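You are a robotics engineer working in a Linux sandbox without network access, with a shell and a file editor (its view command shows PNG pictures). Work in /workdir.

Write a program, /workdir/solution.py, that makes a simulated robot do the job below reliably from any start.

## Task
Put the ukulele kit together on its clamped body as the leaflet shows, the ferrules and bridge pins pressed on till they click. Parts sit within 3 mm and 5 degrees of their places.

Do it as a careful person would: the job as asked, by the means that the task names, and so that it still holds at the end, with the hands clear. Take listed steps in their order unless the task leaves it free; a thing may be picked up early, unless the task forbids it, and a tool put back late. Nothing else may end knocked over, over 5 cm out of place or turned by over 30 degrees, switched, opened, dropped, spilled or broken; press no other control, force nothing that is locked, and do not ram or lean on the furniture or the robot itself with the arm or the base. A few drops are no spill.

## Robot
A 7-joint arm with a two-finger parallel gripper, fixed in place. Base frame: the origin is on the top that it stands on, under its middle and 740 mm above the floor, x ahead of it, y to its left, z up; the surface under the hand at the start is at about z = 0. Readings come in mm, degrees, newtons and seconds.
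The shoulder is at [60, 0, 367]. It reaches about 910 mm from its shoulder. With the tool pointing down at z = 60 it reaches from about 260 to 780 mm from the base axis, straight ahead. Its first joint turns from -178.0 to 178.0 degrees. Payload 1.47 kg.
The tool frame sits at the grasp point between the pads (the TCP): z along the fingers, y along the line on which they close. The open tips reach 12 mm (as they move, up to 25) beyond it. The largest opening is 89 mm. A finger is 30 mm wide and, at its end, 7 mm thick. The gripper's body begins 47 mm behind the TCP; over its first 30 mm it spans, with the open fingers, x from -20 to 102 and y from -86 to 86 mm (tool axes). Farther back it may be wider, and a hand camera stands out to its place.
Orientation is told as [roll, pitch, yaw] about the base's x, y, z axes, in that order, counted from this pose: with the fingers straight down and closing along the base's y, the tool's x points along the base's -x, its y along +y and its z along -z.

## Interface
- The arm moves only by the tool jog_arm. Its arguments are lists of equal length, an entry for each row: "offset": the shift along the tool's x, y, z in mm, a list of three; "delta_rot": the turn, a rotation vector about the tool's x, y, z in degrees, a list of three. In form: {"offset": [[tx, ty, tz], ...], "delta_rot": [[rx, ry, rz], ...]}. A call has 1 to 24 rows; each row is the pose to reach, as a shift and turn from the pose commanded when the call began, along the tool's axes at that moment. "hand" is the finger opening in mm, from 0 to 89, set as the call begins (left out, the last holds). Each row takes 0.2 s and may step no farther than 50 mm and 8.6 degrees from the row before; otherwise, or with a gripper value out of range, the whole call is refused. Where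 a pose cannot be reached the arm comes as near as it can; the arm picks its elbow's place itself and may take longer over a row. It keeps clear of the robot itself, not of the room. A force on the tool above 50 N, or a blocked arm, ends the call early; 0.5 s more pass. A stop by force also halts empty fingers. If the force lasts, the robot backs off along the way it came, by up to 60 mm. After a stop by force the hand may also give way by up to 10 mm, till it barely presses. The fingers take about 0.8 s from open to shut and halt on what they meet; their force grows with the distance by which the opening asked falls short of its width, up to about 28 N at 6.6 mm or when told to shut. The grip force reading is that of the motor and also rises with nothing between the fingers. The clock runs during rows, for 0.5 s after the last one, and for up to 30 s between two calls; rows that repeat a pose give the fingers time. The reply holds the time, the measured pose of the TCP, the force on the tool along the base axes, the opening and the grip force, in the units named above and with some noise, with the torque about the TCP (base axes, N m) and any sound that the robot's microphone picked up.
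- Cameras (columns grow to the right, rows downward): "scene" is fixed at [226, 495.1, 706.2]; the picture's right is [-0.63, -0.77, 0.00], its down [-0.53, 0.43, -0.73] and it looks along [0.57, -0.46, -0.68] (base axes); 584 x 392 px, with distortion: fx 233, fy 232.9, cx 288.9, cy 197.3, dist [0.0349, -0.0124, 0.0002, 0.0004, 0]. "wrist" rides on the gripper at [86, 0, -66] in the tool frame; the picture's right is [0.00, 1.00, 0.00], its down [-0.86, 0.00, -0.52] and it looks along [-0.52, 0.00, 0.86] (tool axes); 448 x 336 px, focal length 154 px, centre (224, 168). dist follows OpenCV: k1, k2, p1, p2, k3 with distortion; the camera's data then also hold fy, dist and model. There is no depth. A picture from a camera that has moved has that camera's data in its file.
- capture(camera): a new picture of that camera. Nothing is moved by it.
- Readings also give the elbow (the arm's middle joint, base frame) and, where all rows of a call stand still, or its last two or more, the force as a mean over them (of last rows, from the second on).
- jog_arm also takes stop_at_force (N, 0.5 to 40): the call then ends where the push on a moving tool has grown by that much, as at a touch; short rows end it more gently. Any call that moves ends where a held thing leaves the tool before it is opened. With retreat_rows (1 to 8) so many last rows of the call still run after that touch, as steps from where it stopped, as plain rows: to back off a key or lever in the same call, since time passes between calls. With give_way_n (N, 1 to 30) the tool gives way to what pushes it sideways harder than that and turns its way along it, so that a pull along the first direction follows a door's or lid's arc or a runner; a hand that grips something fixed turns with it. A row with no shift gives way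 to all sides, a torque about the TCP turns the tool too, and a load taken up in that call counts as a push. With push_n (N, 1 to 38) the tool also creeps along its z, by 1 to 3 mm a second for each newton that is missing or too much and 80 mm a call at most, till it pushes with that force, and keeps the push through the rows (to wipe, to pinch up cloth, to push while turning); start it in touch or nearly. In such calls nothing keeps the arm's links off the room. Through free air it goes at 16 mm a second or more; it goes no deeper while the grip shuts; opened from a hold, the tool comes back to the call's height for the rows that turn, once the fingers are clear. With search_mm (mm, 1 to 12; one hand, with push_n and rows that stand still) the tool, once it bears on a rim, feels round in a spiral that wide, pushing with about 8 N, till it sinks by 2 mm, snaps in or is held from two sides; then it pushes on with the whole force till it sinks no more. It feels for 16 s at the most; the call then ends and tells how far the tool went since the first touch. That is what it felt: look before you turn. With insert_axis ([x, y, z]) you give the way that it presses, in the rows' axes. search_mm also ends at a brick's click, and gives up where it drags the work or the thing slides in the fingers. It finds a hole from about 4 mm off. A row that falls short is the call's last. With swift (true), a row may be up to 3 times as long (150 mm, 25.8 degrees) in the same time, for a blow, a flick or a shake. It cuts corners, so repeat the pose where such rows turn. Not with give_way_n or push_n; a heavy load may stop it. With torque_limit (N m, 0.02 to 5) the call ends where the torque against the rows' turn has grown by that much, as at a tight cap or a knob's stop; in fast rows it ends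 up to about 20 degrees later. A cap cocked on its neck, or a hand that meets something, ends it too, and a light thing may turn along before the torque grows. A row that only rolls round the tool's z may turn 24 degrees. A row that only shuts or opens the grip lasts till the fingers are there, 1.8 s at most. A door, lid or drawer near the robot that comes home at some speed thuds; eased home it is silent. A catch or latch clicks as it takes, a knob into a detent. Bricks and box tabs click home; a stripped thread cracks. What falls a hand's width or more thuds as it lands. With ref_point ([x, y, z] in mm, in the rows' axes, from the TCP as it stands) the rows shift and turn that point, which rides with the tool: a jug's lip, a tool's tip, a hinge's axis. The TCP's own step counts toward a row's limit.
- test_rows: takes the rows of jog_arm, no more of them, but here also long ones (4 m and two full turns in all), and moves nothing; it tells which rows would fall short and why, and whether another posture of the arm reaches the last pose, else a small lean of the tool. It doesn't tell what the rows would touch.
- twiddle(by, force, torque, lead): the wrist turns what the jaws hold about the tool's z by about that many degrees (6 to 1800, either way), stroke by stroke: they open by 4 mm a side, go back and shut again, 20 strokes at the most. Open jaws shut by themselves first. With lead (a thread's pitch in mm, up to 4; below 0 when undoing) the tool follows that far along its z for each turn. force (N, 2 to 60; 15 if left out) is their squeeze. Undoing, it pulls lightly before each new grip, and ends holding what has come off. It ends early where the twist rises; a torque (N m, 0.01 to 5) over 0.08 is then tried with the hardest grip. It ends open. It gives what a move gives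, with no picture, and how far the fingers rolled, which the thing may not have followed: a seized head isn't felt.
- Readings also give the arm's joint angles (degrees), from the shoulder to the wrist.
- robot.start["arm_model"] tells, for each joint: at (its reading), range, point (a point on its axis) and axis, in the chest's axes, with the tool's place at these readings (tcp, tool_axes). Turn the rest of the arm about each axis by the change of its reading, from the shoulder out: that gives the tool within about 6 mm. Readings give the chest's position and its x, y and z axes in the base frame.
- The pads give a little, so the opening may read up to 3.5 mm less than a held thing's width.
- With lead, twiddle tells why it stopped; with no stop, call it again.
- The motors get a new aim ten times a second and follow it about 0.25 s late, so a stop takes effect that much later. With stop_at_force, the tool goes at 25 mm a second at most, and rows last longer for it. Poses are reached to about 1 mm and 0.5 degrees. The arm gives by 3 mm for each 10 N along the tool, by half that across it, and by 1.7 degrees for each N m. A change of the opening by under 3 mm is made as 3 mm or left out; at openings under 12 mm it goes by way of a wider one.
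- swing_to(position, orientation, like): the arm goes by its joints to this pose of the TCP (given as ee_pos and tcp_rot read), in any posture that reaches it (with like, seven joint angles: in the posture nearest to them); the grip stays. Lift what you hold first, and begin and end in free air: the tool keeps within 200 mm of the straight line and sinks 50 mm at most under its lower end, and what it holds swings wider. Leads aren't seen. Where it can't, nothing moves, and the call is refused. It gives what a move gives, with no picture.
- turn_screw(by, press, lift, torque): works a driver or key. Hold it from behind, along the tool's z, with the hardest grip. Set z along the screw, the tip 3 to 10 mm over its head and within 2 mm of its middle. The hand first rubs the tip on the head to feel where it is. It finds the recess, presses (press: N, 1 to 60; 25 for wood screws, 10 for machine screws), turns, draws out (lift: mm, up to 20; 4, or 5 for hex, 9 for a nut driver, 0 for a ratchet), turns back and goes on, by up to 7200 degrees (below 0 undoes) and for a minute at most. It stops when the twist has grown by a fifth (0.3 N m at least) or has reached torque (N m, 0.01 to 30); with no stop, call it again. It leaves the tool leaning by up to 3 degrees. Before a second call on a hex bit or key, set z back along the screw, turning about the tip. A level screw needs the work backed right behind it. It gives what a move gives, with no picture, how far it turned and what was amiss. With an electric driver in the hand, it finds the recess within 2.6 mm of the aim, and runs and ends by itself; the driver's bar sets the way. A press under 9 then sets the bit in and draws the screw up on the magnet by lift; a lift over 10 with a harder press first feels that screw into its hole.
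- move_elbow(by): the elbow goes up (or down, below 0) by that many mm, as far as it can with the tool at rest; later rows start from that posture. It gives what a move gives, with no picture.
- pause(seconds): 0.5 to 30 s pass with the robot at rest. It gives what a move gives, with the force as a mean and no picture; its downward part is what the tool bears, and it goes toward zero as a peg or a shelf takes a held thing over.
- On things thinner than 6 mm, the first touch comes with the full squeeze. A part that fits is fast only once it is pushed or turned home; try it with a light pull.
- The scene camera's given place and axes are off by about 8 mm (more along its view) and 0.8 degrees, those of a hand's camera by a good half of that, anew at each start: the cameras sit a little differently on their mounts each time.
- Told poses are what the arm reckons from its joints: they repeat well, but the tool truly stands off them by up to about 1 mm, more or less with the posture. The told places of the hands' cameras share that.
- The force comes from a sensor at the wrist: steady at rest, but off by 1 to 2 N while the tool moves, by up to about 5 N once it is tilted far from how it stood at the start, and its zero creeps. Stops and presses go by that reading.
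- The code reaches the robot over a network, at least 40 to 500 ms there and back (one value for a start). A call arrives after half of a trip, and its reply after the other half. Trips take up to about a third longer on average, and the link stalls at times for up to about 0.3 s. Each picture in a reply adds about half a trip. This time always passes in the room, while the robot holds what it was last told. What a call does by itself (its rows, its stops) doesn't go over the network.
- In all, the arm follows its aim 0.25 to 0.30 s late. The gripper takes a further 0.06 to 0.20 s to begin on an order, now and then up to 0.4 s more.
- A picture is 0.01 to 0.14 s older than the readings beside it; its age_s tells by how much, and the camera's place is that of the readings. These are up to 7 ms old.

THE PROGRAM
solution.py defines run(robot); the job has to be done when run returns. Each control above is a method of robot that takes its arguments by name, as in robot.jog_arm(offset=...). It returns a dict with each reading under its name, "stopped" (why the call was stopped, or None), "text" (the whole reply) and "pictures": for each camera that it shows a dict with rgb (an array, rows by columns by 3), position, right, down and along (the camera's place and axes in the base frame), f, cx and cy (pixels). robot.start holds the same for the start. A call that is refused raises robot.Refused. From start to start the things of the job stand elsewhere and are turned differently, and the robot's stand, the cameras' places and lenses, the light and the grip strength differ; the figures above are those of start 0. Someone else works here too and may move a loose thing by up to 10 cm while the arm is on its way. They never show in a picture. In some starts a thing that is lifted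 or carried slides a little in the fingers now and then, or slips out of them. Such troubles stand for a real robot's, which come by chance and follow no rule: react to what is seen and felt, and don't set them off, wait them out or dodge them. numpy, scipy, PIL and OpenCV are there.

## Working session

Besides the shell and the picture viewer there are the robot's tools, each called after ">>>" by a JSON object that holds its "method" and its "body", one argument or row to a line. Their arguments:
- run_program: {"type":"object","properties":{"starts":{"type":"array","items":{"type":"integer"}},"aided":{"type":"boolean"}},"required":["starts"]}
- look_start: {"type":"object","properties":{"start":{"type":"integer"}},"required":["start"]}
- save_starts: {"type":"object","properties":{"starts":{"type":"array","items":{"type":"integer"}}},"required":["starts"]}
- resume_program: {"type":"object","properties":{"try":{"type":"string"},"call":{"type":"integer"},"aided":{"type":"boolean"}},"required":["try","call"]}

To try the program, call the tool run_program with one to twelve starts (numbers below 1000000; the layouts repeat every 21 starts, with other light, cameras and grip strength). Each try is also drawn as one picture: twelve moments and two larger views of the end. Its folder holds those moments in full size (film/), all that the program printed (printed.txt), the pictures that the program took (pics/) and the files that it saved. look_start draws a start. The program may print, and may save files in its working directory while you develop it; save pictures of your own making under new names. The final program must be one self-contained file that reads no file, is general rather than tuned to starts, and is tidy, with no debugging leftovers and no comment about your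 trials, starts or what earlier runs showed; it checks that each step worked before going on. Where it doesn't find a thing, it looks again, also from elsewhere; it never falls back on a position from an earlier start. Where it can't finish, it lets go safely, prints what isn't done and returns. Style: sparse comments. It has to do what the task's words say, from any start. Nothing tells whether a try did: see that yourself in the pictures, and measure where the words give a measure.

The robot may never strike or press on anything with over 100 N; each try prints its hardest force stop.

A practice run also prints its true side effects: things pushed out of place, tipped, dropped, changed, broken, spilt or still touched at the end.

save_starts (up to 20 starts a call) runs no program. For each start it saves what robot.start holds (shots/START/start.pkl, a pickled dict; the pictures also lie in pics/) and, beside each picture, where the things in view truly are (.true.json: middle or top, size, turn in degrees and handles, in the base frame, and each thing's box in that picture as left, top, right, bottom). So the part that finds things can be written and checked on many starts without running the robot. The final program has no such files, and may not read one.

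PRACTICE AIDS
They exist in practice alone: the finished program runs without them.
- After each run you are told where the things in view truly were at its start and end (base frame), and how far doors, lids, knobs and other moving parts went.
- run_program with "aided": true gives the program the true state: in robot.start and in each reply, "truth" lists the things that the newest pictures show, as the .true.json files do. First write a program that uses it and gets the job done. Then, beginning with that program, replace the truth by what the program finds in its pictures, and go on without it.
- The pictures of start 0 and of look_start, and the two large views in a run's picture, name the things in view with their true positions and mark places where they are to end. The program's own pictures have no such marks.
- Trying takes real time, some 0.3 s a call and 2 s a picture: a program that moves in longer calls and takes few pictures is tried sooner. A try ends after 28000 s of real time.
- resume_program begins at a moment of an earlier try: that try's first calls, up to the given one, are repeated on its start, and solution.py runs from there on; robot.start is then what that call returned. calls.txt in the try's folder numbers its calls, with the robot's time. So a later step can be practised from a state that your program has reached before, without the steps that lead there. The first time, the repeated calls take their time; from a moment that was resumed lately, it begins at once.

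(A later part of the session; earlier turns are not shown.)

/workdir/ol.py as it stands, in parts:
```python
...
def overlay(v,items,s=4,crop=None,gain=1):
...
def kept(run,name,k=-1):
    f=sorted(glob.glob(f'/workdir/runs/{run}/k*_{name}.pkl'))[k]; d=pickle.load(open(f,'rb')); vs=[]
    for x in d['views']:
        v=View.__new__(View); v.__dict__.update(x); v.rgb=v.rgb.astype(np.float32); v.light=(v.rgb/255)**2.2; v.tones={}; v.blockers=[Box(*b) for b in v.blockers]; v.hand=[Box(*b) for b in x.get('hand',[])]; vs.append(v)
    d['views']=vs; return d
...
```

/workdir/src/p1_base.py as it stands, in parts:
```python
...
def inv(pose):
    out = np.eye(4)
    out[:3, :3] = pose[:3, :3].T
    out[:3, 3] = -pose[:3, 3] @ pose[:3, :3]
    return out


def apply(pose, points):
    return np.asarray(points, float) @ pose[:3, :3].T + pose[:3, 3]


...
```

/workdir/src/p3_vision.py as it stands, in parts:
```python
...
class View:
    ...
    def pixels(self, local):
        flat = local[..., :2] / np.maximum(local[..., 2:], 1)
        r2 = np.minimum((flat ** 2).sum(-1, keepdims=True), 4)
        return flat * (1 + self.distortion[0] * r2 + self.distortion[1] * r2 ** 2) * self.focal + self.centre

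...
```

```bash
cd /workdir; cat src/p5_job.py dev_tail.py build.sh lg.sh ol.py
```

```text
# ---------------------------------------------------------------- the bench

# Behind the jig stand the leaflet, leaning back, a mug and the wall.
BACKDROP = [box((-440, 200), (0, 200), (-20, 300), at(0, 175, -66) @ turn(X * -27)),
            box((370, 520), (280, 430), (-66, 34)), box((-1000, 1000), (430, 600), (-66, 1200))]
SURVEY_SPOTS = [(270, 40), (-120, -50), (-400, -30), (80, -170), (-280, -210), (-560, -90), (420, -120), (0, 130)]


class Bench:
    """Knows where things are, and looks for them."""

    def __init__(self, robot):
        self.robot = robot
        self.arm = Arm(robot)
        self.where = {}
        self.stock = {}
        self.last_seen = {}
        self.fixtures = OWN_BOXES
        self.load = []

    @property
    def body(self):
        return self.pose_of("body")

    def thing(self, name):
        """The part as it lies, and its pose."""
        if name in self.stock:
            part, slot = self.stock[name]
            return part, self.pose_of(HOLDER.name) @ slot
        return self.where[name]

    def pose_of(self, name):
        return self.thing(name)[1]

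    def forget(self, name, place):
        self.where.pop(name, None)
        self.stock.pop(name, None)
        self.last_seen[name] = place

    def solids(self, without=None):
        names = [*self.where, *(self.stock if HOLDER.name in self.where else ())]
        things = [self.thing(name) for name in names if name != without]
        return [b for part, pose in things for b in moved(pose, part.boxes)]

    def obstacles(self, without=None):
        return self.solids(without) + self.fixtures

    def points(self):
        hand = hand_cloud(self.arm.width)
        return np.r_[hand, cloud(self.load)] if self.load else hand

    def travel(self, goal):
        self.arm.travel(goal, self.obstacles(), self.points())

    def screened(self, views, name):
        """The views, told what may hide the named thing."""
        for view in views:
            load = [Box(view.tool @ b.pose, b.half + 2) for b in self.load] if view.hand else []
            view.blockers = view.hand + load + self.solids(name) + OWN_BOXES
        return views

    def visit(self, options, room=10.0):
        """Goes to the cheapest of the (cost, tool pose) options that is clear and within reach."""
        here, boxes, points = self.arm.here(), self.obstacles(), self.points()
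        ranked = sorted(((cost + strain(pose) + abs(polar(pose)[3] - here[3]) / 200, k)
                         for k, (cost, pose) in enumerate(options)))
        clear = (options[k][1] for cost, k in ranked if cost < np.inf and clearance(boxes, points, options[k][1]) > room)
        for pose in itertools.islice(clear, 12):
            try:
                if self.arm.can_follow(self.arm.route(pose, boxes, points)):
                    self.travel(pose)
                    return True
            except Unreachable:
                continue
        return False

    def overlook(self, target, distance, earlier=(), pitch=12):
        """A picture of the target from about that far, and from another side than the earlier ones."""
        options, mount = [], self.arm.mount
        screens = OWN_BOXES + (moved(self.body, BODY.boxes) if "body" in self.where else [])
        around = target + 6 * Z + np.pad(disc(distance / 8, 6), ((0, 0), (0, 1)))
        for yaw, lean in itertools.product(range(0, 360, 20), (25, 12, 0, -15, -30)):
            tool = at(yaw=yaw) @ turn(Y * lean) @ DOWN
            tool[:3, 3] = target - apply(tool @ mount, distance * unit(np.array([0, -0.25, 1])))
            eye = apply(tool, mount[:3, 3])
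            alike = sum(np.exp(-np.sum((eye - view.pose[:3, 3]) ** 2) / (0.6 * distance) ** 2) for view in earlier)
            options.append((abs(lean - pitch) / 15 + 6 * hidden_by(screens, eye, around).mean() + 4 * alike, tool))
        return [self.arm.look()] if self.visit(options, min(25, distance / 12)) else []

    def look_round(self, target, distance, count):
        views = []
        for _ in range(count):
            views += self.overlook(target, distance, views)
        return views

    def find_body(self):
        views = [View(self.robot.start["pictures"]["scene"])]
        for spot in ((330, 0), (300, -350), (300, 350), None):
            for _, pose in candidates(BODY, views, at(350, 0, BODY.lies_at), (500, 850), cell=3, count=3, margin=12):
                fit = refine(BODY.edges, views, pose, (10, 10, 5, 0.5, 0.5, 5))
                if fit.share > 0.7 and fit.count > 100:
                    self.note_body(at(*fit.pose[:2, 3], BODY.lies_at, yaw_of(fit.pose)))
                    return
            if spot:
                views = (self.overlook(np.array([*spot, 0.0]), 480)
                         or [View(self.robot.capture(camera="scene")["pictures"]["scene"])])
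        raise Trouble("the ukulele's body was not found")

    def note_body(self, pose):
        self.where["body"] = BODY, pose
        self.fixtures = OWN_BOXES + moved(pose, JIG + BACKDROP)

    def calibrate(self):
        """Measures how the hand camera sits on its mount, from views of the body all round."""
        middle = polar(self.body @ at(40, 0, 125) @ DOWN)
        middle[1] = np.clip(middle[1], 250, 620)
        rolls = [(50, 0), (115, 25), (180, 0), (180, -25), (245, 25), (310, 0)]
        views = []
        for roll, pitch in rolls[::1 if self.arm.here()[3] < 180 else -1]:
            options = [(k, at(z=rise) @ unpolar([*middle[:3], roll + aside, 0, pitch * share]))
                       for k, (share, rise, aside) in enumerate(itertools.product((1, 0.5), (0, 40), (0, -20, 20)))]
            if self.visit(options, 15):
                views.append(self.arm.look())
        if len(views) < 3:
            raise Trouble("the body could not be seen from enough sides")
        rough = self.body
        for view in self.screened(views, "body"):
            _, guess = candidates(BODY, [view], self.body, (200, 140), count=1)[0]
            fit = refine(BODY.edges, [view], guess, (8, 8, 5, 0.5, 0.5, 3), WIDE)
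            if fit.share > 0.7:
                rough = at(*fit.pose[:2, 3], BODY.lies_at, yaw_of(fit.pose))
                break
        fit = refine(BODY.edges, views, rough, (8, 8, 0.6, 0.15, 0.15, 3), (12, 10) + WIDE, calibrate=True)
        if fit.share < 0.7:
            raise Trouble("the hand camera could not be calibrated")
        self.note_body(levelled(fit.pose))
        self.arm.correction = fit.correction
        note("calibrated", fit.share, delta(np.eye(4), fit.correction), fit.pose[:3, 3], yaw_of(fit.pose))  #DEV

    def spot(self, part, views, centre, half, heights=()):
        """Looks for a large part in the given region of the views, and notes where it is."""
        middle, best = middle_of(part), (0, None)
        for height in (part.lies_at, *heights):
            frame = at(*centre[:2], height, yaw_of(self.body))
            for score, pose in candidates(part, self.screened(views, part.name), frame, half):
                seeing = [v for v in views if v.sees(apply(pose, part.edges["point"])).mean() > 0.4]
                seeing = sorted(seeing, key=lambda v: -np.linalg.norm(v.pose[:3, 3] - pose[:3, 3]))
                if score < 0.25 or not seeing:
                    continue
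                for flip, slide in itertools.product((0, 180), (0, -4, 4) if part is FRETBOARD else (0,)):
                    guess = pose @ at(*middle, flip) @ at(*(slide * X - middle))
                    fit = measure(part, seeing if heights else seeing[-1:], guess, (5, 4) + FINE, middle)
                    if fit.share > 0.6 and score + fit.share > best[0]:
                        spin = carving_angle(seeing[-1], fit.pose) if part is ROSETTE else 0
                        best = score + fit.share, fit.pose @ at(yaw=spin), fit.share
            if best[0] and best[2] > 0.8:
                break
        if best[0]:
            self.where[part.name] = part, best[1]
        note("spot", part.name, best[0] and (round(best[0], 2), round(best[2], 2), best[1][:3, 3], round(yaw_of(best[1])), round(tilt_of(best[1]))))  #DEV
        return best[0] > 0

    def survey(self, parts):
        """Looks over the table, from more places while something is missing."""
        views = []
        for count, (x, y) in enumerate(SURVEY_SPOTS):
            views += self.overlook(apply(self.body, (x, y, -65)), 360)
            if count >= 2:
                parts = [p for p in parts if not self.spot(p, views, apply(self.body, (-80, 0, 0)), (640, 400))]
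                if not parts:
                    break

    def find_large(self, part):
        """Looks for the part where it was last, and then all over."""
        heights = [level + depth_of(part) for level in (0, 13, 65.7)]
        for attempt in range(2):
            if part.name in self.where:
                self.last_seen[part.name] = apply(self.pose_of(part.name), middle_of(part))
            if part.name in self.last_seen:
                centre, distance = self.last_seen[part.name], 230 + length_of(part) / 5
                views = self.overlook(centre, distance)
                if views and self.spot(part, views, centre, (140, 140)) and tilt_of(self.pose_of(part.name)) < 1:
                    return
                for further in (0, 90):
                    views += self.overlook(centre, distance + further, views)
                    keep("large" + part.name, views, centre=centre)  #DEV
                    if views and self.spot(part, views, centre, (140 + further,) * 2, heights):
                        return
            if attempt == 0:
                self.survey([part])
        raise Missing(f"the {part.name} was not found")

    def sightings(self, name, tone, views, centre, half):
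        """Free places where something small of that tone lies, the clearest and nearest first."""
        boxes, found, levels = self.obstacles(name), [], [0]
        for top in sorted(b.pose[2, 3] + b.half[2] for b in boxes if min(b.half[:2]) > 14):
            if levels[-1] + 2.5 < top < 78:
                levels.append(top)
        for level in levels:
            score = specks(tone, self.screened(views, name), at(*centre[:2], level + 4), (half, half))
            rows, columns = np.nonzero((score > 0.1) & (score == cv2.dilate(score, np.ones((7, 7)))))
            places = np.c_[centre[0] - half + 2 * columns, centre[1] - half + 2 * rows, level + 4 + 0 * rows]
            borne = box_distance(boxes, places - 5 * Z) < 1 if level else True
            possible = borne & (box_distance(boxes, places) > 1.2)
            merit = score[rows, columns] - np.linalg.norm(places[:, :2] - centre[:2], axis=1) / 2000
            found += zip(merit[possible], places[possible])
        return [place for _, place in sorted(found, key=lambda f: -f[0])]

    def make_out(self, name, part, views, place):
        """Tries each way that the small part can lie there, and notes the best that fits."""
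        best = 0.53, None
        for lie in [part] * (part is not PIN) + [FALLEN[part.name]] + [UPSIDE_DOWN] * (part is FERRULE):
            middle, frame = lie.boxes[0].pose[:3, 3] * (1, 1, 0), at(*place[:2], place[2] - 4 + depth_of(lie))
            if length_of(part) > 30:
                lower = at(z=-depth_of(lie) / 2)
                start = inv(lower) @ candidates(lie, views, lower @ frame, (40, 40), 1, 1, 5)[0][1]
                guesses = [start @ at(*middle, yaw) @ at(*-middle) for yaw in (0, -6, 6)]
            else:
                guesses = [frame @ at(yaw=yaw) @ at(*-middle) for yaw in range(0, lie.symmetry, 20)]
            for guess in guesses:
                fit = refine(lie.edges, views, guess, (3, 3, 0.05, 0.05, 0.05, 10), (4,) + FINE, middle)
                contrasts = np.array([view.contrast(lie.edges, fit.pose, lie.tone) for view in views])
                if (contrasts > 0.18).sum() > 1:
                    merit = (fit.share + fit.close + np.nanmean(contrasts)) / 3
                    if DEV.get("verbose"): note("      ", lie is part, lie is UPSIDE_DOWN, round(yaw_of(fit.pose)), round(merit, 2), round(fit.share, 2), round(fit.close, 2), contrasts)  #DEV
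                    best = max(best, (merit, (lie, levelled(fit.pose))), key=lambda option: option[0])
        note("make out", place, best[0], best[1] and (best[1][0] is part, best[1][0] is UPSIDE_DOWN, best[1][1][:3, 3], round(yaw_of(best[1][1]))), truth_near(place)); keep("small" + name, views, place=place, boxes=[tuple(b) for b in self.obstacles(name)], truth=truth_near(place))  #DEV
        if best[1]:
            self.where[name] = best[1]
        return best[1] is not None

    def find_small(self, name, part):
        """Looks for a stray small part near where it was last, and then all over."""
        if name in self.where:
            self.forget(name, apply(self.pose_of(name), middle_of(self.thing(name)[0])))
        last, tried = self.last_seen[name] * (1, 1, 0), []
        spots = sorted((apply(self.body, (x, y, -65)) for x, y in SURVEY_SPOTS), key=lambda s: np.linalg.norm(s - last))
        for centre, distance in [(last, 220), (last, 300)] + [(spot, 300) for spot in spots]:
            if DEV.get("short") and centre is not last: break  #DEV
            views = self.look_round(centre, distance, 2)
            places = self.sightings(name, part.tone, views, centre, 0.8 * distance) if views else []
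            note("sightings", centre, np.array(places[:4]).round().tolist()); keep("wide" + name, views, centre=centre, boxes=[tuple(b) for b in self.obstacles(name)])  #DEV
            for place in places[:3]:
                if any(np.linalg.norm(place - other) < 12 for other in tried):
                    continue
                tried.append(place)
                close = self.look_round(place, 140, 3)
                for near in self.sightings(name, part.tone, close, place, 24)[:2] if close else ():
                    if self.make_out(name, part, close, near):
                        return
        raise Missing(f"the {name} was not found")


import pickle, time
np.set_printoptions(suppress=True, precision=2, linewidth=220, floatmode="fixed")
_kept = [0]
DEV = {}
_log = open('log.txt', 'w')
def note(*a):
    print(*[round(float(x), 2) if isinstance(x, (float, np.floating)) else x for x in a], flush=True, file=_log)
def delta(a, b):
    d = inv(a) @ b
    return np.r_[d[:3, 3], rotvec_of(d)]
def keep(name, views, **more):
    out = []
    for v in views:
        d = {k: x for k, x in v.__dict__.items() if k not in ("light", "rgb", "blockers", "hand", "tones")}
        d["rgb"] = v.rgb.astype(np.uint8); d["blockers"] = [tuple(b) for b in v.blockers]; d["hand"] = [tuple(b) for b in v.hand]
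        out.append(d)
    _kept[0] += 1
    pickle.dump(dict(views=out, **more), open(f"k{_kept[0]:03d}_{name.replace(' ', '')}.pkl", "wb"))
def truth_in_hand(arm, held):
    t = _last.get("truth") or []
    if isinstance(t, dict): t = t.get("things", t)
    p = (arm.pose @ held)[:3, 3]
    near = [x for x in t if np.linalg.norm(np.array(x.get("centre", (0, 0, 0))) - p) < 25]
    return [(x["name"], apply(inv(arm.pose), x["centre"]), x.get("tilt"), x.get("foot_top_z")) for x in near], held[:3, 3]
_last = {}
_listen = Arm.listen
def _l(self, reading):
    if reading.get("pictures"): _last.update(reading)
    return _listen(self, reading)
Arm.listen = _l
DROPS = {}
_rng = np.random.default_rng(int(time.time() * 1000) % 100000)
_pick = Job.pick
def _p(self, name, grip, tool):
    part = self.thing(name)[0]
    _pick(self, name, grip, tool)
    mode = DROPS.pop(name, None); arm = self.arm
    if mode == "tumble":
        grid = apply(self.body, [(x, y, -60) for x in range(-450, 401, 20) for y in range(-150, 100, 20)])
        rad = np.hypot(*(grid - SHOULDER)[:, :2].T)
        k = np.argmax(np.where(abs(rad - 450) < 130, box_distance(self.obstacles(), grid), -1))
        tilt = turn(X * 30) if part is NUT else turn(Y * 32)
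        self.visit([(0, at(*grid[k][:2], 95, yaw) @ tilt @ DOWN) for yaw in range(0, 360, 20)], 5)
    elif mode == "carry":
        goal = at(z=40) @ self.seat([s for s in leaflet() if s.name == name][0]) @ inv(self.held)
        rows = arcs(arm.route(goal, self.obstacles(), self.points()))
        k = int(_rng.uniform(0, 0.9) * len(rows))
        arm.jog(rows[:k + 1])
    if mode:
        note("DEV drop", mode, arm.pose[:3, 3])
        arm.fingers(min(89, arm.width + 6)); arm.fingers(0)
Job.pick = _p
def truth_near(p):
    t = _last.get("truth") or []
    return [(x["name"], x["centre"], x.get("yaw"), x.get("tilt")) for x in t if np.linalg.norm(np.array(x.get("centre", (0, 0, 0))) - p) < 32 and x["name"][:4] in ("bras", "brid", "bone")]
cd /workdir
FILES="src/p1_base.py src/p2_kit.py src/p2b_steps.py src/p3_vision.py src/p4_arm.py src/p5_job.py src/p6_job.py"
if [ "$1" = final ]; then cat $FILES | grep -v '#DEV' > solution.py
else cat $FILES dev_tail.py > solution.py; echo "ONLY = [${1}]" >> solution.py; echo "${2}" >> solution.py; fi
python3 -m py_compile solution.py && wc -l solution.py
# usage: lg.sh run_start [awk step regex]
sed 's/np.float64//g; s/array//g; s/  */ /g; s/\[ /[/g; s/-0\.00/0/g; s/0\.00/0/g' /workdir/runs/$1/log.txt | cut -c1-${W:-170} | awk -v r="${2:-.}" '/=====/{p=($0~r)} p'
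# offline helpers
import pickle,glob,sys
exec(''.join(open('/workdir/src/'+f+'.py').read() for f in 'p1_base p2_kit p2b_steps p3_vision p4_arm p5_job p6_job'.split()))
from mont import mont
np.set_printoptions(suppress=True,precision=2,linewidth=200)
HE={'005_start3':[-1.93,-2.5,1.63,.08,-.11,-.4],'004_start3':[-1.93,-2.5,1.63,.08,-.11,-.4],'006_start18':[1.06,1.43,-.77,-.05,-.03,.05]}
def old(run,pat):
    out=[]
    for f in sorted(glob.glob(f'/workdir/runs/{run}/{pat}.pkl')):
        x=pickle.load(open(f,'rb')); v=View(x['pic'],twist(HE[run])); v.name=f.split('/')[-1][:-4]
        T=at(*x['ee']); T[:3,:3]=Rotation.from_euler('xyz',x['rot'],degrees=True).as_matrix(); v.tool=T@DOWN
        v.blockers=moved(v.tool,hand_boxes(89,1.5)); out.append(v)
    return out
def ortho(v,frame,xr,yr,s,ticks=0,gain=1):
    xs=np.arange(xr[0],xr[1],1/s);ys=np.arange(yr[1],yr[0],-1/s)
    g=apply(frame,np.stack(np.meshgrid(xs,ys,[0.]),-1)[:,:,0])
    uv=v.pixels(apply(inv(v.pose),g)).astype(np.float32)
    im=cv2.remap(v.rgb[:,:,::-1].astype(np.uint8),uv[...,0],uv[...,1],cv2.INTER_CUBIC)
    if gain!=1: im=(255*(im/255.)**(1/gain)).astype(np.uint8)
    if ticks:
        for x in range(int(np.ceil(xr[0]/ticks))*ticks,int(xr[1]),ticks):
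            for y in range(int(np.ceil(yr[0]/ticks))*ticks,int(yr[1]),ticks):
                cv2.circle(im,(int(round((x-xr[0])*s)),int(round((yr[1]-y)*s))),1,(0,255,0),-1)
    return im
def overlay(v,items,s=4,crop=None,gain=1):
    im=cv2.resize(v.rgb[:,:,::-1].astype(np.uint8),None,fx=s,fy=s,interpolation=cv2.INTER_CUBIC)
    if gain!=1: im=(255*(im/255.)**(1/gain)).astype(np.uint8)
    allp=[]
    for group,pose in items:
        m=v.match(group,pose,2)
        if m is None: continue
        uv=v.pixels(apply(inv(v.pose)@pose,m.point)); allp.append(uv)
        for p,e,w in zip(uv,m.error,m.weight):
            cv2.circle(im,tuple(int(round(c*16)) for c in (p+.5)*s-.5),16,(0,255,0) if abs(e)<.8 and w>.35 else (0,0,255),-1,cv2.LINE_AA,4)
    if crop is not None:
        if np.isscalar(crop): crop=(crop,crop)
        if len(crop)==2:
            a=np.concatenate(allp) if allp else np.array([[224,168]]); c=(a.min(0)+a.max(0))/2; crop=(c[0]-crop[0]/2,c[1]-crop[1]/2,*crop)
        x,y,w,h=[int(k) for k in crop]; x=int(np.clip(x,0,448-w)); y=int(np.clip(y,0,336-h)); im=im[y*s:(y+h)*s,x*s:(x+w)*s]
    return im
def kept(run,name,k=-1):
    f=sorted(glob.glob(f'/workdir/runs/{run}/k*_{name}.pkl'))[k]; d=pickle.load(open(f,'rb')); vs=[]
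    for x in d['views']:
        v=View.__new__(View); v.__dict__.update(x); v.rgb=v.rgb.astype(np.float32); v.light=(v.rgb/255)**2.2; v.tones={}; v.blockers=[Box(*b) for b in v.blockers]; v.hand=[Box(*b) for b in x.get('hand',[])]; vs.append(v)
    d['views']=vs; return d
def delta(a,b):
    d=inv(a)@b; return np.r_[d[:3,3],rotvec_of(d)]
def note(*a): print(*a)
def keep(*a,**k): pass

def truth_near(p): return None
DEV={}
```

```bash
cd /workdir; for s in 3 8; do echo "######## $s"; W=210 sh lg.sh 020_start$s 'nut|saddle' | grep -v 'push\|sightings\|straighten'; done | cut -c1-210 | head -150
```

```text
######## 3
===== nut 819.8
choose 0.39 (0, 0, 4.5, 90, 5.9, 0, 0, None) 0 [-36.00 453.00 46.00 282.00 0 0] [53.00 370 100 126.00 0 0]
source 0.98 417 [-0.11 0.28 0.19 0 0 0.03] [372.26 -243.80 12.85]
item 1.0 109 1.0 [0.02 -0.08 0.02 -0.01 0 -0.06]
at [0.27 -0.26 -0.56 0.10 0.10 0] [-0.10 0 0.80]
closed 5.9 26.5 [-0.10 0.10 0.80]
DEV drop tumble [130.70 -341.60 95.30]
TROUBLE it slipped out of the fingers
make out [57.02 -353.54 4.00] 0.53 None [('bone nut', [46.0, -345.0, 3.0], 54.0, 90)]
make out [33.02 -337.54 4.00] 0.82 (False, False, ([47.76, -341.01, 5.95]), -126) [('bone nut', [46.0, -345.0, 3.0], 54.0, 90)]
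choose 0.08 (8, 0, 5.3, 0, 34.9, 12.75, 0, None) 0 [-94.00 359.00 28.00 148.00 0 0]
source 0.98 128 [0.13 1.27 0.18 0 0 0.26] [48.72 -341.85 6.14]
at [-0.97 -0.06 0.09 0.10 0.10 0.06] [0 0.10 0.90]
floor 0.29 [0 0.10 1.70]
closed 34.7 27.7 [0 -0.20 1.20]
fold [-21.00 320 92.00 151.00 0 0] ([('bone nut', ([-16.33, 0.76, 22.80]), 90, [66.0, 72.0])], ([-20.58, 0.01, 19.54]))
 0 [-1.46 0.05 1.96] [-2.00 -0.68 5.80] 34.7
 !! short ((3.6327133946200805), (0.3517683832364218)) [-47.7, 7.6, 24.0, 159.1, -12.3, 14.2, 37.9] [-1.20 0.90 10.80]
 6 [-0.14 0.82 3.54] [-1.59 0.28 7.70] 34.7
 !! short ((4.463452828634865), (0.32232367978344034)) [-47.4, 8.2, 23.3, 159.0, -13.4, 13.6, 38.7] [0.50 -1.40 10.20]
 12 [2.10 1.13 3.77] [1.27 0.11 7.10] 34.7
 !! short ((6.012952179862336), (0.4289444913702154)) [-46.9, 8.5, 22.7, 159.0, -14.4, 13.2, 39.5] [2.00 -2.80 9.80]
 18 [3.17 1.64 4.84] [3.30 0.37 6.70] 34.7
 !! short ((6.7448853974026814), (0.5712505604082747)) [-46.5, 8.7, 22.2, 159.1, -15.1, 12.6, 40.2] [3.00 -4.40 9.00]
 24 [4.49 1.78 4.71] [5.17 0.11 5.90] 34.7
 !! short ((7.27115855698328), (0.6976080693467395)) [-46.1, 9.1, 21.6, 159.2, -15.9, 12.1, 40.8] [4.10 -4.90 8.40]
 30 [5.62 1.45 4.39] [6.26 0.63 5.30] 34.7
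 !! short ((7.509174818359574), (0.660600557618763)) [-46.0, 9.0, 21.6, 159.3, -16.0, 12.0, 41.0] [4.20 -5.80 8.40]
 36 [5.46 1.83 4.82] [7.02 0.13 5.30] 34.7
 !! short ((8.14008078853546), (0.7670781138724403)) [-45.8, 8.9, 21.5, 159.4, -16.2, 11.8, 41.2] [5.20 -6.20 8.70]
 end [5.11 1.73 4.42] [7.96 0.64 5.60]
folded ([('bone nut', ([-15.11, 0.55, 19.27]), 45, [91.0, 103.0])], ([-10.37, -0.01, 12.30]))
put down [-51.00 449.00 25.00 142.00 0 0] [340.42 -340.95 12.58]
make out [352.42 -334.95 4.00] 0.83 (False, False, ([339.93, -340.38, 5.95]), 90) [('bone nut', [340.0, -336.0, 3.0], 90.0, 90)]
choose 0.1 (8, 0, 5.3, 180, 34.9, -12.75, 0, None) 0 [-49.00 425.00 28.00 139.00 0 0]
source 0.85 122 [0.62 -0.53 2.38 0 0 0.01] [340.47 -339.76 8.33]
at [-0.41 0.31 -0.01 0 0.10 0.08] [0 0.20 0.70]
floor -1.93 [-0.10 0.20 1.10]
closed 34.7 27.6 [0 0.30 0.70]
fold [-23.00 310 91.00 320 0 0] ([('bone nut', ([17.21, -0.07, 22.34]), 91, [66.0, 72.0])], ([20.52, 0, 19.43]))
 0 [0.48 0.57 1.82] [0.41 1.03 2.70] 34.7
 6 [1.81 0.74 2.10] [2.20 1.02 1.60] 34.7
 !! short ((3.9968796755380684), (0.30485061762623855)) [-147.9, -11.6, 132.5, 159.1, 34.2, 15.3, -165.0] [0.90 -3.30 8.90]
 12 [2.95 1.50 2.24] [4.61 0.69 2.20] 34.7
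 !! short ((4.937676685664681), (0.4159423442150041)) [-148.8, -11.9, 133.6, 159.1, 35.6, 14.8, -166.0] [2.60 -4.10 8.50]
 18 [3.94 1.23 2.71] [6.09 1.85 1.80] 34.7
 !! short ((5.755674464006853), (0.5030724437204516)) [-149.2, -12.2, 134.5, 159.1, 36.6, 14.5, -166.6] [2.80 -5.80 7.60]
 24 [4.83 1.46 2.78] [7.70 1.26 0.90] 34.7
 !! short ((6.317024970472334), (0.6417699584143045)) [-149.7, -12.5, 135.4, 159.2, 37.6, 13.9, -167.1] [3.80 -7.60 7.00]
 30 [5.55 1.60 2.55] [9.76 1.34 0.30] 34.7
 !! short ((6.638190928846315), (0.6417699584143045)) [-149.7, -12.5, 135.4, 159.2, 37.6, 13.9, -167.1] [3.80 -7.60 7.10]
 36 [5.86 1.60 2.69] [9.76 1.34 0.40] 34.7
 !! short ((7.062504383527815), (0.6417954519373048)) [-149.5, -12.5, 135.5, 159.3, 37.7, 13.8, -166.9] [4.10 -8.90 6.70]
 end [4.96 1.82 2.19] [11.05 1.02 0]
folded ([('bone nut', ([14.52, 0.20, 17.57]), 149, [92.0, 104.0])], ([10.30, -0.01, 12.22]))
put down [-51.00 450 25.00 322.00 0 0] [340.87 -341.52 12.86]
make out [352.87 -331.52 4.00] 0.84 (False, False, ([341.07, -336.78, 5.95]), 91) [('bone nut', [341.0, -331.0, 3.0], 91.0, 90)]
choose 0.1 (8, 0, 5.3, 180, 34.9, -12.75, 0, None) 0 [-48.00 423.00 28.00 140 0 0]
source 0.99 128 [0 0.01 -0.02 0 0 -0.01] [341.07 -336.79 5.93]
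at [0.06 -0.19 0.08 -0.10 -0.20 -0.14] [0.10 0.30 0.80]
floor 0.64 [-0.10 0.30 1.20]
closed 34.7 28.3 [0 0.20 0.80]
fold [-23.00 310 92.00 320 0 1.00] ([('bone nut', ([15.10, -0.04, 22.83]), 90, [66.0, 72.0])], ([20.47, 0.02, 19.38]))
 0 [0.29 0.39 2.69] [-1.21 -0.40 4.40] 34.7
 !! short ((3.5875875364158345), (0.29229232019669216)) [-11.7, 6.2, -10.4, 160.6, 5.0, 13.5, -143.8] [-0.60 -1.30 10]
 6 [1.53 1.05 3.07] [0.80 -0.85 6.10] 34.7
 !! short ((4.599912212673835), (0.4306653901943932)) [-11.9, 6.7, -10.2, 160.6, 5.4, 12.9, -144.2] [0.90 -1.90 9.50]
 12 [2.89 1.59 3.21] [2.01 0.21 5.60] 34.7
 !! short ((5.312562866711507), (0.6083497236440059)) [-12.0, 7.2, -10.0, 160.6, 5.7, 12.3, -144.3] [1.60 -3.40 8.90]
 18 [3.84 1.45 3.37] [3.67 0.16 5.00] 34.7
 !! short ((5.556011437378214), (0.7416591001167409)) [-12.0, 7.6, -9.8, 160.7, 6.0, 11.6, -144.3] [2.60 -5.30 7.70]
 24 [4.50 1.90 2.64] [5.81 0.20 3.80] 34.7
 !! short ((6.80880497580026), (1.1394573810923683)) [-11.6, 8.1, -9.9, 160.9, 5.7, 10.6, -143.7] [3.60 -9.90 2.50]
 30 [6.30 1.72 1.92] [10.37 -0.99 -1.40] 34.7
 !! short ((7.131242536661359), (1.1394573810923683)) [-11.7, 8.2, -9.9, 160.9, 5.8, 10.5, -143.7] [4.30 -9.80 1.80]
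 36 [6.61 1.95 1.85] [10.60 -0.32 -2.10] 34.7
 !! short ((8.266226145704492), (1.3826638276298595)) [-11.7, 8.2, -9.8, 161.1, 5.9, 10.1, -143.7] [6.00 -10.70 1.80]
 end [6.38 1.95 1.55] [12.17 0.79 -2.10]
folded ([('bone nut', ([13.67, -0.69, 19.35]), 48, [89.0, 101.0])], ([10.32, -0.04, 12.06]))
put down [-51.00 432.00 25.00 201.00 0 1.00] [340.01 -341.74 13.16]
make out [350.01 -331.74 4.00] 0.85 (False, False, ([348.94, -346.43, 5.95]), 150) [('bone nut', [344.0, -344.0, 3.0], -30.0, 90)]
choose 0.05 (8, 0, 5.3, 180, 34.9, -12.75, 0, None) 0 [-51.00 432.00 28.00 201.00 0 0]
source 0.98 122 [-0.30 0.45 0.24 0 0 0.18] [348.98 -346.97 6.19]
at [0.48 -0.23 0.05 0.20 0.10 -0.19] [0 0.20 0.70]
floor 0.31 [0.30 0.10 1.20]
closed 34.7 27.5 [0.20 0.10 0.70]
fold [-23.00 310 92.00 320 0 -1.00] ([('bone nut', ([15.76, -0.53, 22.56]), 90, [66.0, 72.0])], ([20.94, -0.04, 19.59]))
 0 [0.63 0.89 1.62] [-0.99 -1.96 5.40] 34.7
 !! short ((4.072596304407745), (0.2939238916118704)) [-36.3, 6.3, 11.6, 160.7, -6.2, 13.2, -135.3] [-0.90 -0.60 8.50]
 6 [2.06 2.36 2.60] [0.44 -1.12 4.50] 34.7
 !! short ((5.236350837241616), (0.01935316536878918)) [-36.3, 6.7, 11.4, 160.7, -6.5, 12.6, -135.2] [0.90 -1.00 9.50]
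 12 [3.24 2.53 3.24] [1.61 0.31 5.50] 34.7
 !! short ((4.881647365223062), (0.40046790569101953)) [-35.5, 7.7, 10.2, 160.8, -8.6, 11.2, -133.5] [2.90 -4.40 1.60]
 18 [0 0 0] [5.55 0.56 -2.40] 34.7
 !! short ((5.837015187436315), (1.1501813420627665)) [-35.3, 7.5, 9.8, 161.5, -9.1, 9.9, -132.7] [7.10 -11.90 1.10]
 24 [5.33 1.15 2.08] [14.14 0.92 -2.90] 34.7
 !! short ((7.59510306588736), (1.354395937268162)) [-34.8, 7.7, 9.3, 161.6, -9.8, 9.5, -131.9] [7.10 -14.80 1.30]
 30 [6.96 1.51 2.65] [16.72 -0.39 -2.70] 34.7
 !! short ((7.871405917319983), (1.3937525916071862)) [-34.8, 7.7, 9.2, 161.6, -9.8, 9.4, -131.9] [7.40 -14.70 0.80]
 36 [7.21 1.64 2.69] [16.77 -0.08 -3.20] 34.7
 !! short ((9.330724062111404), (1.5978467264272267)) [-34.6, 7.5, 9.1, 161.7, -10.1, 9.3, -131.5] [8.10 -17.30 0]
 end [6.99 1.87 3.39] [19.41 -0.63 -4.00]
 !! short ((4.702563709716258), (0.33809408786226464)) [-37.0, -1.0, 14.1, 162.3, 0.8, 18.7, -140.1] [0.20 0.20 0.40]
folded ([('bone nut', ([15.20, -0.49, 20.60]), 58, [89.0, 100.0])], ([10.71, 0.02, 12.40]))
put down [-52.00 451.00 26.00 321.00 0 -1.00] [340.34 -342.22 12.99]
make out [352.34 -338.22 4.00] 0.85 (False, False, ([340.23, -342.93, 5.95]), 90) [('bone nut', [340.0, -338.0, 3.0], 90.0, 90)]
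choose 0.1 (8, 0, 5.3, 180, 34.9, -12.75, 0, None) 0 [-49.00 427.00 28.00 139.00 0 0]
source 0.94 122 [-0.23 0.09 -0.04 0 0 0.05] [340.13 -343.16 5.91]
at [0.59 -0.01 0.27 -0.10 0 -0.07] [0.20 0.30 0.70]
floor 0.41 [0 0.20 0.90]
closed 34.7 27.7 [0.30 0.20 1.00]
fold [-23.00 310 91.00 320 0 0] ([('bone nut', ([16.35, -0.44, 22.42]), 91, [66.0, 72.0])], ([20.56, 0.01, 19.17]))
 0 [-0.29 1.17 2.35] [-0.72 -0.31 3.20] 34.7
 !! short ((4.174425122350057), (0.3000154638985629)) [-14.1, 5.8, -8.1, 161.0, 3.5, 13.2, -142.6] [-1.10 0.40 10.90]
 6 [0.37 1.34 3.93] [-0.76 -0.40 7.40] 34.7
 !! short ((5.20838431759516), (0.5091135214420841)) [-14.2, 6.4, -8.0, 160.9, 3.7, 12.4, -142.6] [0.30 -1.60 9.30]
 12 [2.36 2.23 4.07] [1.65 -0.05 5.80] 34.7
 !! short ((6.142049756222099), (0.6473488367746612)) [-14.2, 6.9, -7.9, 160.9, 3.9, 11.9, -142.6] [1.40 -3.40 9.30]
 18 [3.44 2.81 4.24] [3.76 0.12 5.80] 34.7
 !! short ((6.683282947953698), (0.8703731096622448)) [-14.1, 7.1, -7.8, 161.1, 4.0, 11.3, -142.5] [2.90 -5.00 9.00]
 24 [3.97 2.77 4.61] [5.86 0.73 5.50] 34.7
 !! short ((7.783126096908691), (0.9419882081732778)) [-14.1, 7.3, -7.7, 161.2, 4.1, 10.9, -142.5] [3.10 -5.50 8.60]
 30 [5.50 2.73 4.78] [6.40 0.69 5.10] 34.7
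 !! short ((7.4231909515553145), (0.9419882081732778)) [-14.0, 7.4, -7.7, 161.2, 4.1, 10.7, -142.3] [3.30 -5.90 7.40]
 36 [5.27 3.22 4.12] [6.85 0.68 3.90] 34.7
 !! short ((8.388963842159148), (1.1023922893473954)) [-13.9, 7.2, -7.8, 161.5, 3.8, 10.6, -142.0] [3.80 -7.10 8.10]
 end [4.60 3.00 4.92] [8.14 0.59 4.60]
folded ([('bone nut', ([14.10, -0.88, 19.13]), 134, [91.0, 103.0])], ([10.36, -0.04, 11.92]))
put down [-51.00 450 25.00 321.00 0 0] [340.76 -340.86 13.26]
make out [352.76 -332.86 4.00] 0.84 (False, False, ([340.50, -337.69, 5.95]), 90) [('bone nut', [340.0, -332.0, 3.0], -90.0, 90)]
choose 0.1 (8, 0, 5.3, 180, 34.9, -12.75, 0, None) 0 [-48.00 423.00 28.00 139.00 0 0]
source 0.8 122 [1.31 -0.22 2.88 0 0 0.08] [340.72 -336.38 8.83]
at [0.37 0.18 -0.01 -0.10 -0.10 0.12] [0.20 0.20 0.80]
floor -2.47 [-0.10 0.20 1.10]
closed 34.7 28.2 [0.20 0.20 0.80]
fold [-23.00 310 92.00 320 0 0] ([('bone nut', ([16.46, -0.76, 22.50]), 89, [66.0, 72.0])], ([20.52, -0.02, 19.20]))
 0 [0.18 0.36 2.49] [0.14 1.39 0.90] 34.7
 !! short ((4.070300924321919), (0.31646331017893536)) [-11.6, 5.8, -10.6, 161.2, 6.0, 12.9, -144.6] [-0.60 0.10 10.40]
 6 [1.47 0.44 3.77] [0.14 0.49 5.30] 34.7
 !! short ((5.421937367332352), (0.42710018020891805)) [-11.8, 6.3, -10.3, 161.1, 6.6, 12.2, -145.1] [0.70 -1.40 10.70]
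 12 [3.10 0.61 4.41] [2.06 0.97 5.60] 34.7
 !! short ((6.209261881615316), (0.6198522528941355)) [-11.8, 6.7, -10.2, 161.2, 6.8, 11.7, -145.1] [1.90 -3.20 9.30]
 18 [4.00 0.84 4.67] [4.21 1.23 4.20] 34.7
 !! short ((6.8161552774317835), (0.6035344593239705)) [-11.8, 7.2, -10.0, 161.2, 7.0, 11.1, -145.1] [2.30 -4.90 8.20]
 24 [5.34 1.28 4.04] [5.91 0.82 3.10] 34.7
 !! short ((7.458786318856043), (0.737458326306149)) [-11.7, 7.4, -9.9, 161.4, 7.0, 10.6, -144.9] [3.20 -6.70 7.50]
 30 [5.97 1.47 4.22] [7.92 0.81 2.40] 34.7
 !! short ((7.769199801688359), (0.737458326306149)) [-11.7, 7.4, -9.9, 161.4, 7.1, 10.6, -144.9] [3.40 -6.30 7.60]
 36 [6.23 1.60 4.35] [7.65 1.17 2.50] 34.7
```

```bash
cd /workdir; for s in 7 3; do echo "######## $s"; W=190 sh lg.sh 020_start$s 'pin' | grep -v 'push\|sightings\|straighten\|short\|^source\|^at \|socket'; done | head -120
```

```text
######## 7
===== bridge pin 1 1129.8
choose 1.41 (0, 0, 7, 90, 8.3, -8, 0, None) 225 [-25.00 229.00 47.00 142.00 0 -8.00] [8.00 238.00 107.00 172.00 0 -8.00]
item 0.83 52 0.88 [0.05 0.04 0.01 0 -0.01 0]
closed 8.1 28.2 [-1.30 0.70 0.10]
DEV drop tumble [129.80 558.00 95.20]
TROUBLE it slipped out of the fingers
make out [127.14 571.40 4.00] 0.83 (False, False, ([123.08, 573.31, 8.15]), -18) [('bridge pin', [132.0, 571.0, 4.0], -108.0, 90)]
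choose 0.19 (3.25, 0, 7.3, 180, 8.3, 11.75, 0, None) 0 [85.00 579.00 29.00 258.00 0 0]
floor -0.46 [-1.20 0.40 0.70]
closed 8.4 28.2 [-1.30 0.50 0.30]
fold [54.00 267.00 93.00 260 0 30] ([('bridge pin', ([-17.79, 0.49, 21.73]), 60, [56.0, 73.0])], ([-8.52, 0, 18.20]))
 0 [1.54 -0.32 -0.52] [4.25 -0.38 -0.90] 8.1
 6 [3.32 -0.12 -0.70] [7.44 -1.13 -0.10] 8.1
 12 [2.62 0.03 0.86] [6.02 -0.86 2.50] 8.1
 18 [1.48 -1.15 0.26] [4.04 -0.60 1.40] 8.1
 24 [1.43 -1.15 0.25] [2.70 -0.82 0.70] 8.1
 end [0.66 -1.23 0.45] [2.84 -1.10 0.20]
folded ([('bridge pin', ([-10.92, 0.69, 29.54]), 14, [94.0, 114.0])], ([-11.52, 0, 19.35]))
in hand 0.64 25 [1.41 -0.11 0 -0.01 -11.83 0.01]
in hand 0.64 25 [0.31 -0.08 0 0 -0.29 0]
in hand 0.67 24 [0.44 -0.15 0 0.01 0.11 -0.01]
gauge -0.19 [-1.30 1.00 0.30]
settled (0, 0) [0.12 0.13 -0.17 -0.11 -0.01 0.17]
down [-0.28 0.33 7.63 -0.11 -0.01 0.17] [0.10 -0.30 0.90]
 !! 1338.2 ['heard: snap'] 8.1 [301.0, 38.4, 109.0]
===== bridge pin 2 1344.6
choose 1.26 (0, 0, 7, 90, 8.3, -8, 0, None) 180 [-33.00 239.00 45.00 106.00 0 0] [9.00 220 106.00 171.00 0 0]
item 0.73 26 0.73 [0.15 0.09 0 0 0 0]
closed 8.4 28.6 [-1.30 0.30 0]
DEV drop tumble [131.70 558.90 94.80]
TROUBLE it slipped out of the fingers
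make out [148.21 566.93 4.00] 0.76 (False, False, ([151.74, 572.43, 8.15]), -99) [('bridge pin', [151.0, 564.0, 4.0], -8.0, 90)]
choose 0.0 (3.25, 0, 7.3, 180, 8.3, 11.75, 0, None) 0 [81.00 588.00 29.00 180 0 0]
floor -0.52 [-1.00 0 0.30]
closed 8.4 27.5 [-1.10 0.30 0.20]
fold [-4.00 283.00 92.00 122.00 0 30] ([('bridge pin', ([-16.73, -0.33, 21.30]), 60, [56.0, 73.0])], ([-8.59, 0.01, 18.04]))
 0 [0.59 -0.15 0.18] [1.56 -0.23 0] 8.1
 6 [2.84 -0.82 -0.10] [5.01 -1.18 1.40] 8.1
 12 [0.17 -0.86 -0.60] [-0.05 -0.31 -0.10] 8.1
 18 [0.71 -0.47 -0.07] [-1.12 -0.44 -0.80] 8.1
 24 [0.03 -0.96 0.13] [-0.85 -0.13 -0.70] 8.1
 end [-0.02 -1.05 0.13] [-0.63 -0.36 -0.70]
folded ([('bridge pin', ([-17.08, -0.27, 22.00]), 90, [106.0, 116.0])], ([-11.58, 0, 19.19]))
in hand 0.64 25 [5.46 0.26 -0.04 -0.03 4.06 0.04]
in hand 0.4 25 [0.22 0.02 0 -0.03 0.09 0.04]
in hand 0.76 25 [-0.37 -0.42 0 0.06 -0.22 -0.11]
TROUBLE the bridge pin 2 is not held as it should be
put down [39.00 437.00 30 231.00 0 -4.00] [398.12 267.02 7.34]
make out [400.12 253.02 4.00] 0.79 (False, False, ([399.67, 258.83, 8.15]), -92) [('bridge pin', [400.0, 250.0, 4.0], -2.0, 90)]
choose 0.12 (3.25, 0, 7.3, 180, 8.3, 11.75, 0, None) 0 [38.00 433.00 29.00 229.00 0 0]
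floor -0.61 [-1.40 0.30 0.90]
closed 8.1 27.7 [-1.10 0.50 0.60]
fold [54.00 268.00 92.00 260 0 30] ([('bridge pin', ([-17.59, 0.39, 22.43]), 61, [55.0, 74.0])], ([-7.99, 0, 18.43]))
 0 [1.66 -0.15 -0.56] [4.60 -0.17 -1.30] 8.1
 6 [3.36 0.12 0.07] [8.14 -1.26 -0.30] 8.1
 12 [1.40 -1.15 0.60] [4.53 -0.38 1.00] 8.1
 18 [0.86 -1.55 0.77] [3.12 -0.68 -0.30] 8.1
 24 [0.80 -1.27 1.04] [2.85 -1.67 -0.30] 8.1
 end [0.80 -1.27 0.94] [3.12 -0.68 0]
folded ([('bridge pin', ([-10.57, 0.09, 29.84]), 16, [94.0, 115.0])], ([-10.99, 0, 19.58]))
in hand 0.84 25 [2.13 0.08 0.20 -0.07 -16.39 0.06]
in hand 0.76 25 [0.17 -0.10 0 0 -0.13 0]
in hand 0.76 25 [-0.14 0.10 0 0 -0.27 0]
gauge -1.12 [-1.70 0 0.50]
settled (0, 0) [0.02 -0.22 -0.01 -0.32 0.08 -0.12]
down [-0.12 0.30 7.99 -0.27 0.16 0.05] [-0.10 -0.40 1.10]
 !! 1729.4 ['heard: snap'] 8.1 [284.6, 34.2, 106.8]
######## 3
===== bridge pin 1 2378.6
choose 0.01 (0, 0, 7, 90, 8.3, -8, 0, None) 270 [-37.00 327.00 44.00 192.00 0 0] [-16.00 242.00 105.00 196.00 0 0]
item 0.73 56 0.78 [-0.24 -0.19 -0.01 0 0.01 0]
closed 8.6 27.2 [-0.10 -0.50 0.60]
DEV drop tumble [128.90 -341.40 94.60]
TROUBLE it slipped out of the fingers
make out [215.34 -327.48 4.00] 0.85 (False, False, ([222.32, -326.83, 8.15]), -168) [('bridge pin', [213.0, -329.0, 4.0], -78.0, 90)]
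choose 0.19 (3.25, 0, 7.3, 180, 8.3, 11.75, 0, None) 0 [-62.00 367.00 29.00 255.00 0 0]
floor -0.35 [-0.10 -0.60 0.80]
closed 8.6 27.8 [-0.30 -0.60 0.60]
fold [-23.00 308.00 92.00 140 0 30] ([('bridge pin', ([-18.48, 0.26, 20.21]), 60, [55.0, 74.0])], ([-8.54, 0, 18.12]))
 0 [2.17 -0.40 -0.33] [5.45 -0.52 -1.20] 8.2
 6 [3.30 -0.84 -0.10] [8.23 -0.57 -0.30] 8.2
 12 [2.58 -1.20 0.88] [6.61 -1.33 -0.20] 8.2
 18 [2.89 -0.81 1.01] [6.12 -1.86 0.40] 8.2
 24 [3.95 -0.06 0.40] [7.01 -1.64 1.10] 8.2
 end [3.37 0.12 0.30] [6.66 -1.01 0.90]
folded ([('bridge pin', ([-12.97, 0.04, 25.78]), 18, [96.0, 117.0])], ([-11.54, -0.01, 19.28]))
in hand 0.72 25 [-5.12 0.16 0 -0.02 0.25 0.02]
in hand 0.48 25 [-0.14 0.13 0 -0.01 -0.19 0]
in hand 0.68 25 [0.01 -0.08 0 0.02 0.13 -0.01]
gauge 1.05 [-0.20 -0.40 1.10]
settled (0, 0) [0 -0.21 -0.48 -0.22 0.26 -0.04]
down [-0.11 0.19 8.12 -0.22 0.26 -0.04] [0 -0.10 1.00]
in hand 0.52 25 [0.27 0.01 0 0 -0.12 0]
settled (0, 0) [0.01 -0.19 0.13 0.41 -0.09 -0.04]
down [0.19 0.25 7.84 0.21 -0.04 -0.04] [0.50 -0.30 1.10]
in hand 0.44 25 [-0.03 -0.05 0 0.01 -0.09 -0.01]
settled (-0.8, 0) [-0.75 0.01 -0.16 -0.27 0.09 -0.04]
down [0.85 -0.01 8.81 -0.30 -0.01 -0.04] [0.70 -0.20 0.40]
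in hand 0.48 25 [-0.15 -0.04 0 0.01 0.08 -0.01]
settled (0.8, 0) [1.34 -0.17 0.51 0.28 -0.24 -0.04]
down [-0.66 0.45 7.94 0.30 -0.15 -0.04] [-0.20 0.10 1.30]
in hand 0.44 25 [0.01 -0.05 0 0 0.08 0]
settled (0, 0.8) [-0.15 -0.72 0.46 -0.17 0.40 0.06]
down [0.70 -0.68 8.43 -0.01 0.25 -0.04] [-0.10 -0.10 -0.30]
in hand 0.48 25 [-0.78 -0.14 0 0.03 -0.09 -0.02]
settled (0, -0.8) [0.20 0.91 -0.42 0.02 -0.18 -0.05]
down [0.28 -0.09 8.18 -0.08 -0.15 -0.05] [0.10 -0.30 0.90]
in hand 0.68 25 [4.09 -0.03 0 0.01 -0.04 -0.01]
settled (-1.6, 0) [-1.65 0.24 0.31 -0.03 -0.02 -0.16]
down [-0.21 0.03 5.81 -0.03 -0.02 -0.16] [0 -0.20 0.30]
press 30 0.0 -8.6
press 38 0.0 -8.72
TROUBLE the bridge pin 1 did not click
in place bridge pin 1 0.45 58 [-0.97 -0.31 6.27 0 0 0] 0
make out [292.35 -87.79 69.45] 0.75 (False, False, ([294.77, -84.14, 73.61]), -126) [('bridge', [280.0, -59.0, 71.0], -90.0, 0), ('bridge pin', [289.0, -92.0, 70.0], 146.0, 90)]
choose 5.59 ((4.75), 0, 7.3, 0, (8.3), 0, 0, None) 0 [-22.00 247.00 99.00 76.00 0 -32.00]
TROUBLE the bridge pin 1 is not where it was
===== bridge pin 2 2839.4
choose 0.01 (0, 0, 7, 90, 8.3, -8, 0, None) 270 [-44.00 339.00 44.00 199.00 0 0] [-17.00 229.00 105.00 197.00 0 0]
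```

```bash
cd /workdir; ls runs/020_start3 | grep -i 'pin' | tr '\n' ' '; echo; ls runs/020_start7 | grep -i pin | tr '\n' ' '; cat mont.py; cat > t2.py <<'E'
from ol import *
ims=[]
for run in ('020_start7','020_start3','020_start5','020_start8'):
    fs=sorted(glob.glob(f'runs/{run}/k*_fold1bridgepin.pkl'))
    for k in range(len(fs))[:3]:
        d=kept(run,'fold1bridgepin',k); v=d['views'][0]
        print(run,k,d['truth'])
        uv=v.pixels(apply(inv(v.pose)@v.tool,[(-11,0,28)]))[0]
        ims.append(overlay(v,[],6,(uv[0]-20,uv[1]-25,40,50)))
cv2.imwrite('v/a.png',np.vstack([np.hstack((ims+[ims[0]*0]*12)[i:i+5]) for i in (0,5)]))
E
python3 t2.py
```

```text
k109_bridgepin1_src.pkl k110_widebridgepin1.pkl k111_smallbridgepin1.pkl k112_bridgepin1_src.pkl k113_fold0bridgepin.pkl k114_fold1bridgepin.pkl k115_bridgepin_hand.pkl k116_bridgepin_hand.pkl k117_bridgepin_hand.pkl k118_bridgepin1_sock.pkl k119_bridgepin_hand.pkl k120_bridgepin_hand.pkl k121_bridgepin_hand.pkl k122_bridgepin_hand.pkl k123_bridgepin_hand.pkl k124_bridgepin_hand.pkl k125_bridgepin1_done.pkl k126_widebridgepin1.pkl k127_smallbridgepin1.pkl k128_bridgepin1_src.pkl k129_bridgepin1_src.pkl k130_bridgepin2_src.pkl k131_widebridgepin2.pkl k132_smallbridgepin2.pkl k133_bridgepin2_src.pkl k134_fold0bridgepin.pkl k135_fold1bridgepin.pkl k136_bridgepin_hand.pkl k137_bridgepin_hand.pkl k138_bridgepin_hand.pkl k139_bridgepin2_sock.pkl k140_widebridgepin2.pkl k141_smallbridgepin2.pkl k142_bridgepin2_src.pkl k143_fold0bridgepin.pkl k144_fold1bridgepin.pkl k145_bridgepin_hand.pkl k146_bridgepin_hand.pkl k147_bridgepin_hand.pkl k148_bridgepin2_sock.pkl 
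k053_bridgepin1_src.pkl k054_widebridgepin1.pkl k055_smallbridgepin1.pkl k056_bridgepin1_src.pkl k057_fold0bridgepin.pkl k058_fold1bridgepin.pkl k059_bridgepin_hand.pkl k060_bridgepin_hand.pkl k061_bridgepin_hand.pkl k062_bridgepin1_sock.pkl k063_bridgepin2_src.pkl k064_widebridgepin2.pkl k065_smallbridgepin2.pkl k066_bridgepin2_src.pkl k067_fold0bridgepin.pkl k068_fold1bridgepin.pkl k069_bridgepin_hand.pkl k070_bridgepin_hand.pkl k071_bridgepin_hand.pkl k072_bridgepin2_sock.pkl k073_widebridgepin2.pkl k074_smallbridgepin2.pkl k075_bridgepin2_src.pkl k076_fold0bridgepin.pkl k077_fold1bridgepin.pkl k078_bridgepin_hand.pkl k079_bridgepin_hand.pkl k080_bridgepin_hand.pkl k081_bridgepin2_sock.pkl import sys,cv2,numpy as np
def mont(files,cols,out,scale=1.0,labels=None):
    ims=[cv2.imread(f) if isinstance(f,str) else f for f in files]
    ims=[cv2.resize(i,None,fx=scale,fy=scale,interpolation=cv2.INTER_CUBIC if scale>1 else cv2.INTER_AREA) for i in ims]
    h=max(i.shape[0] for i in ims);w=max(i.shape[1] for i in ims)
    rows=(len(ims)+cols-1)//cols
    M=np.zeros((rows*h,cols*w,3),np.uint8)
    for k,i in enumerate(ims):
        r,c=divmod(k,cols);M[r*h:r*h+i.shape[0],c*w:c*w+i.shape[1]]=i
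        if labels: cv2.putText(M,str(labels[k]),(c*w+4,r*h+16),0,0.5,(0,255,255),1,cv2.LINE_AA)
    cv2.imwrite(out,M)
if __name__=='__main__':
    mont(sys.argv[4:],int(sys.argv[1]),sys.argv[3],float(sys.argv[2]),[f.split('/')[-1] for f in sys.argv[4:]])
020_start7 0 ([('bridge pin', array([-10.92,   0.69,  29.54]), 14, [94.0, 114.0])], array([-11.52,  -0.  ,  19.35]))
020_start7 1 ([('bridge pin', array([-17.08,  -0.27,  22.  ]), 90, [106.0, 116.0])], array([-11.58,   0.  ,  19.19]))
020_start7 2 ([('bridge pin', array([-10.57,   0.09,  29.84]), 16, [94.0, 115.0])], array([-10.99,  -0.  ,  19.58]))
020_start3 0 ([('bridge pin', array([-12.97,   0.04,  25.78]), 18, [96.0, 117.0])], array([-11.54,  -0.01,  19.28]))
020_start3 1 ([('bridge pin', array([-17.47,   0.11,  22.15]), 92, [106.0, 117.0])], array([-11.69,   0.  ,  19.02]))
020_start3 2 ([('bridge pin', array([-17.08,   0.16,  22.27]), 91, [107.0, 115.0])], array([-11.42,  -0.01,  19.51]))
020_start5 0 ([('bridge pin', array([-18.23,  -0.61,  21.87]), 87, [107.0, 118.0])], array([-11.83,   0.  ,  18.94]))
020_start5 1 ([('bridge pin', array([-16.99,  -0.93,  21.01]), 91, [106.0, 118.0])], array([-11.05,   0.  ,  18.56]))
020_start8 0 ([('bridge pin', array([-17.18,  -0.46,  22.56]), 86, [105.0, 118.0])], array([-11.93,  -0.  ,  19.32]))
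```

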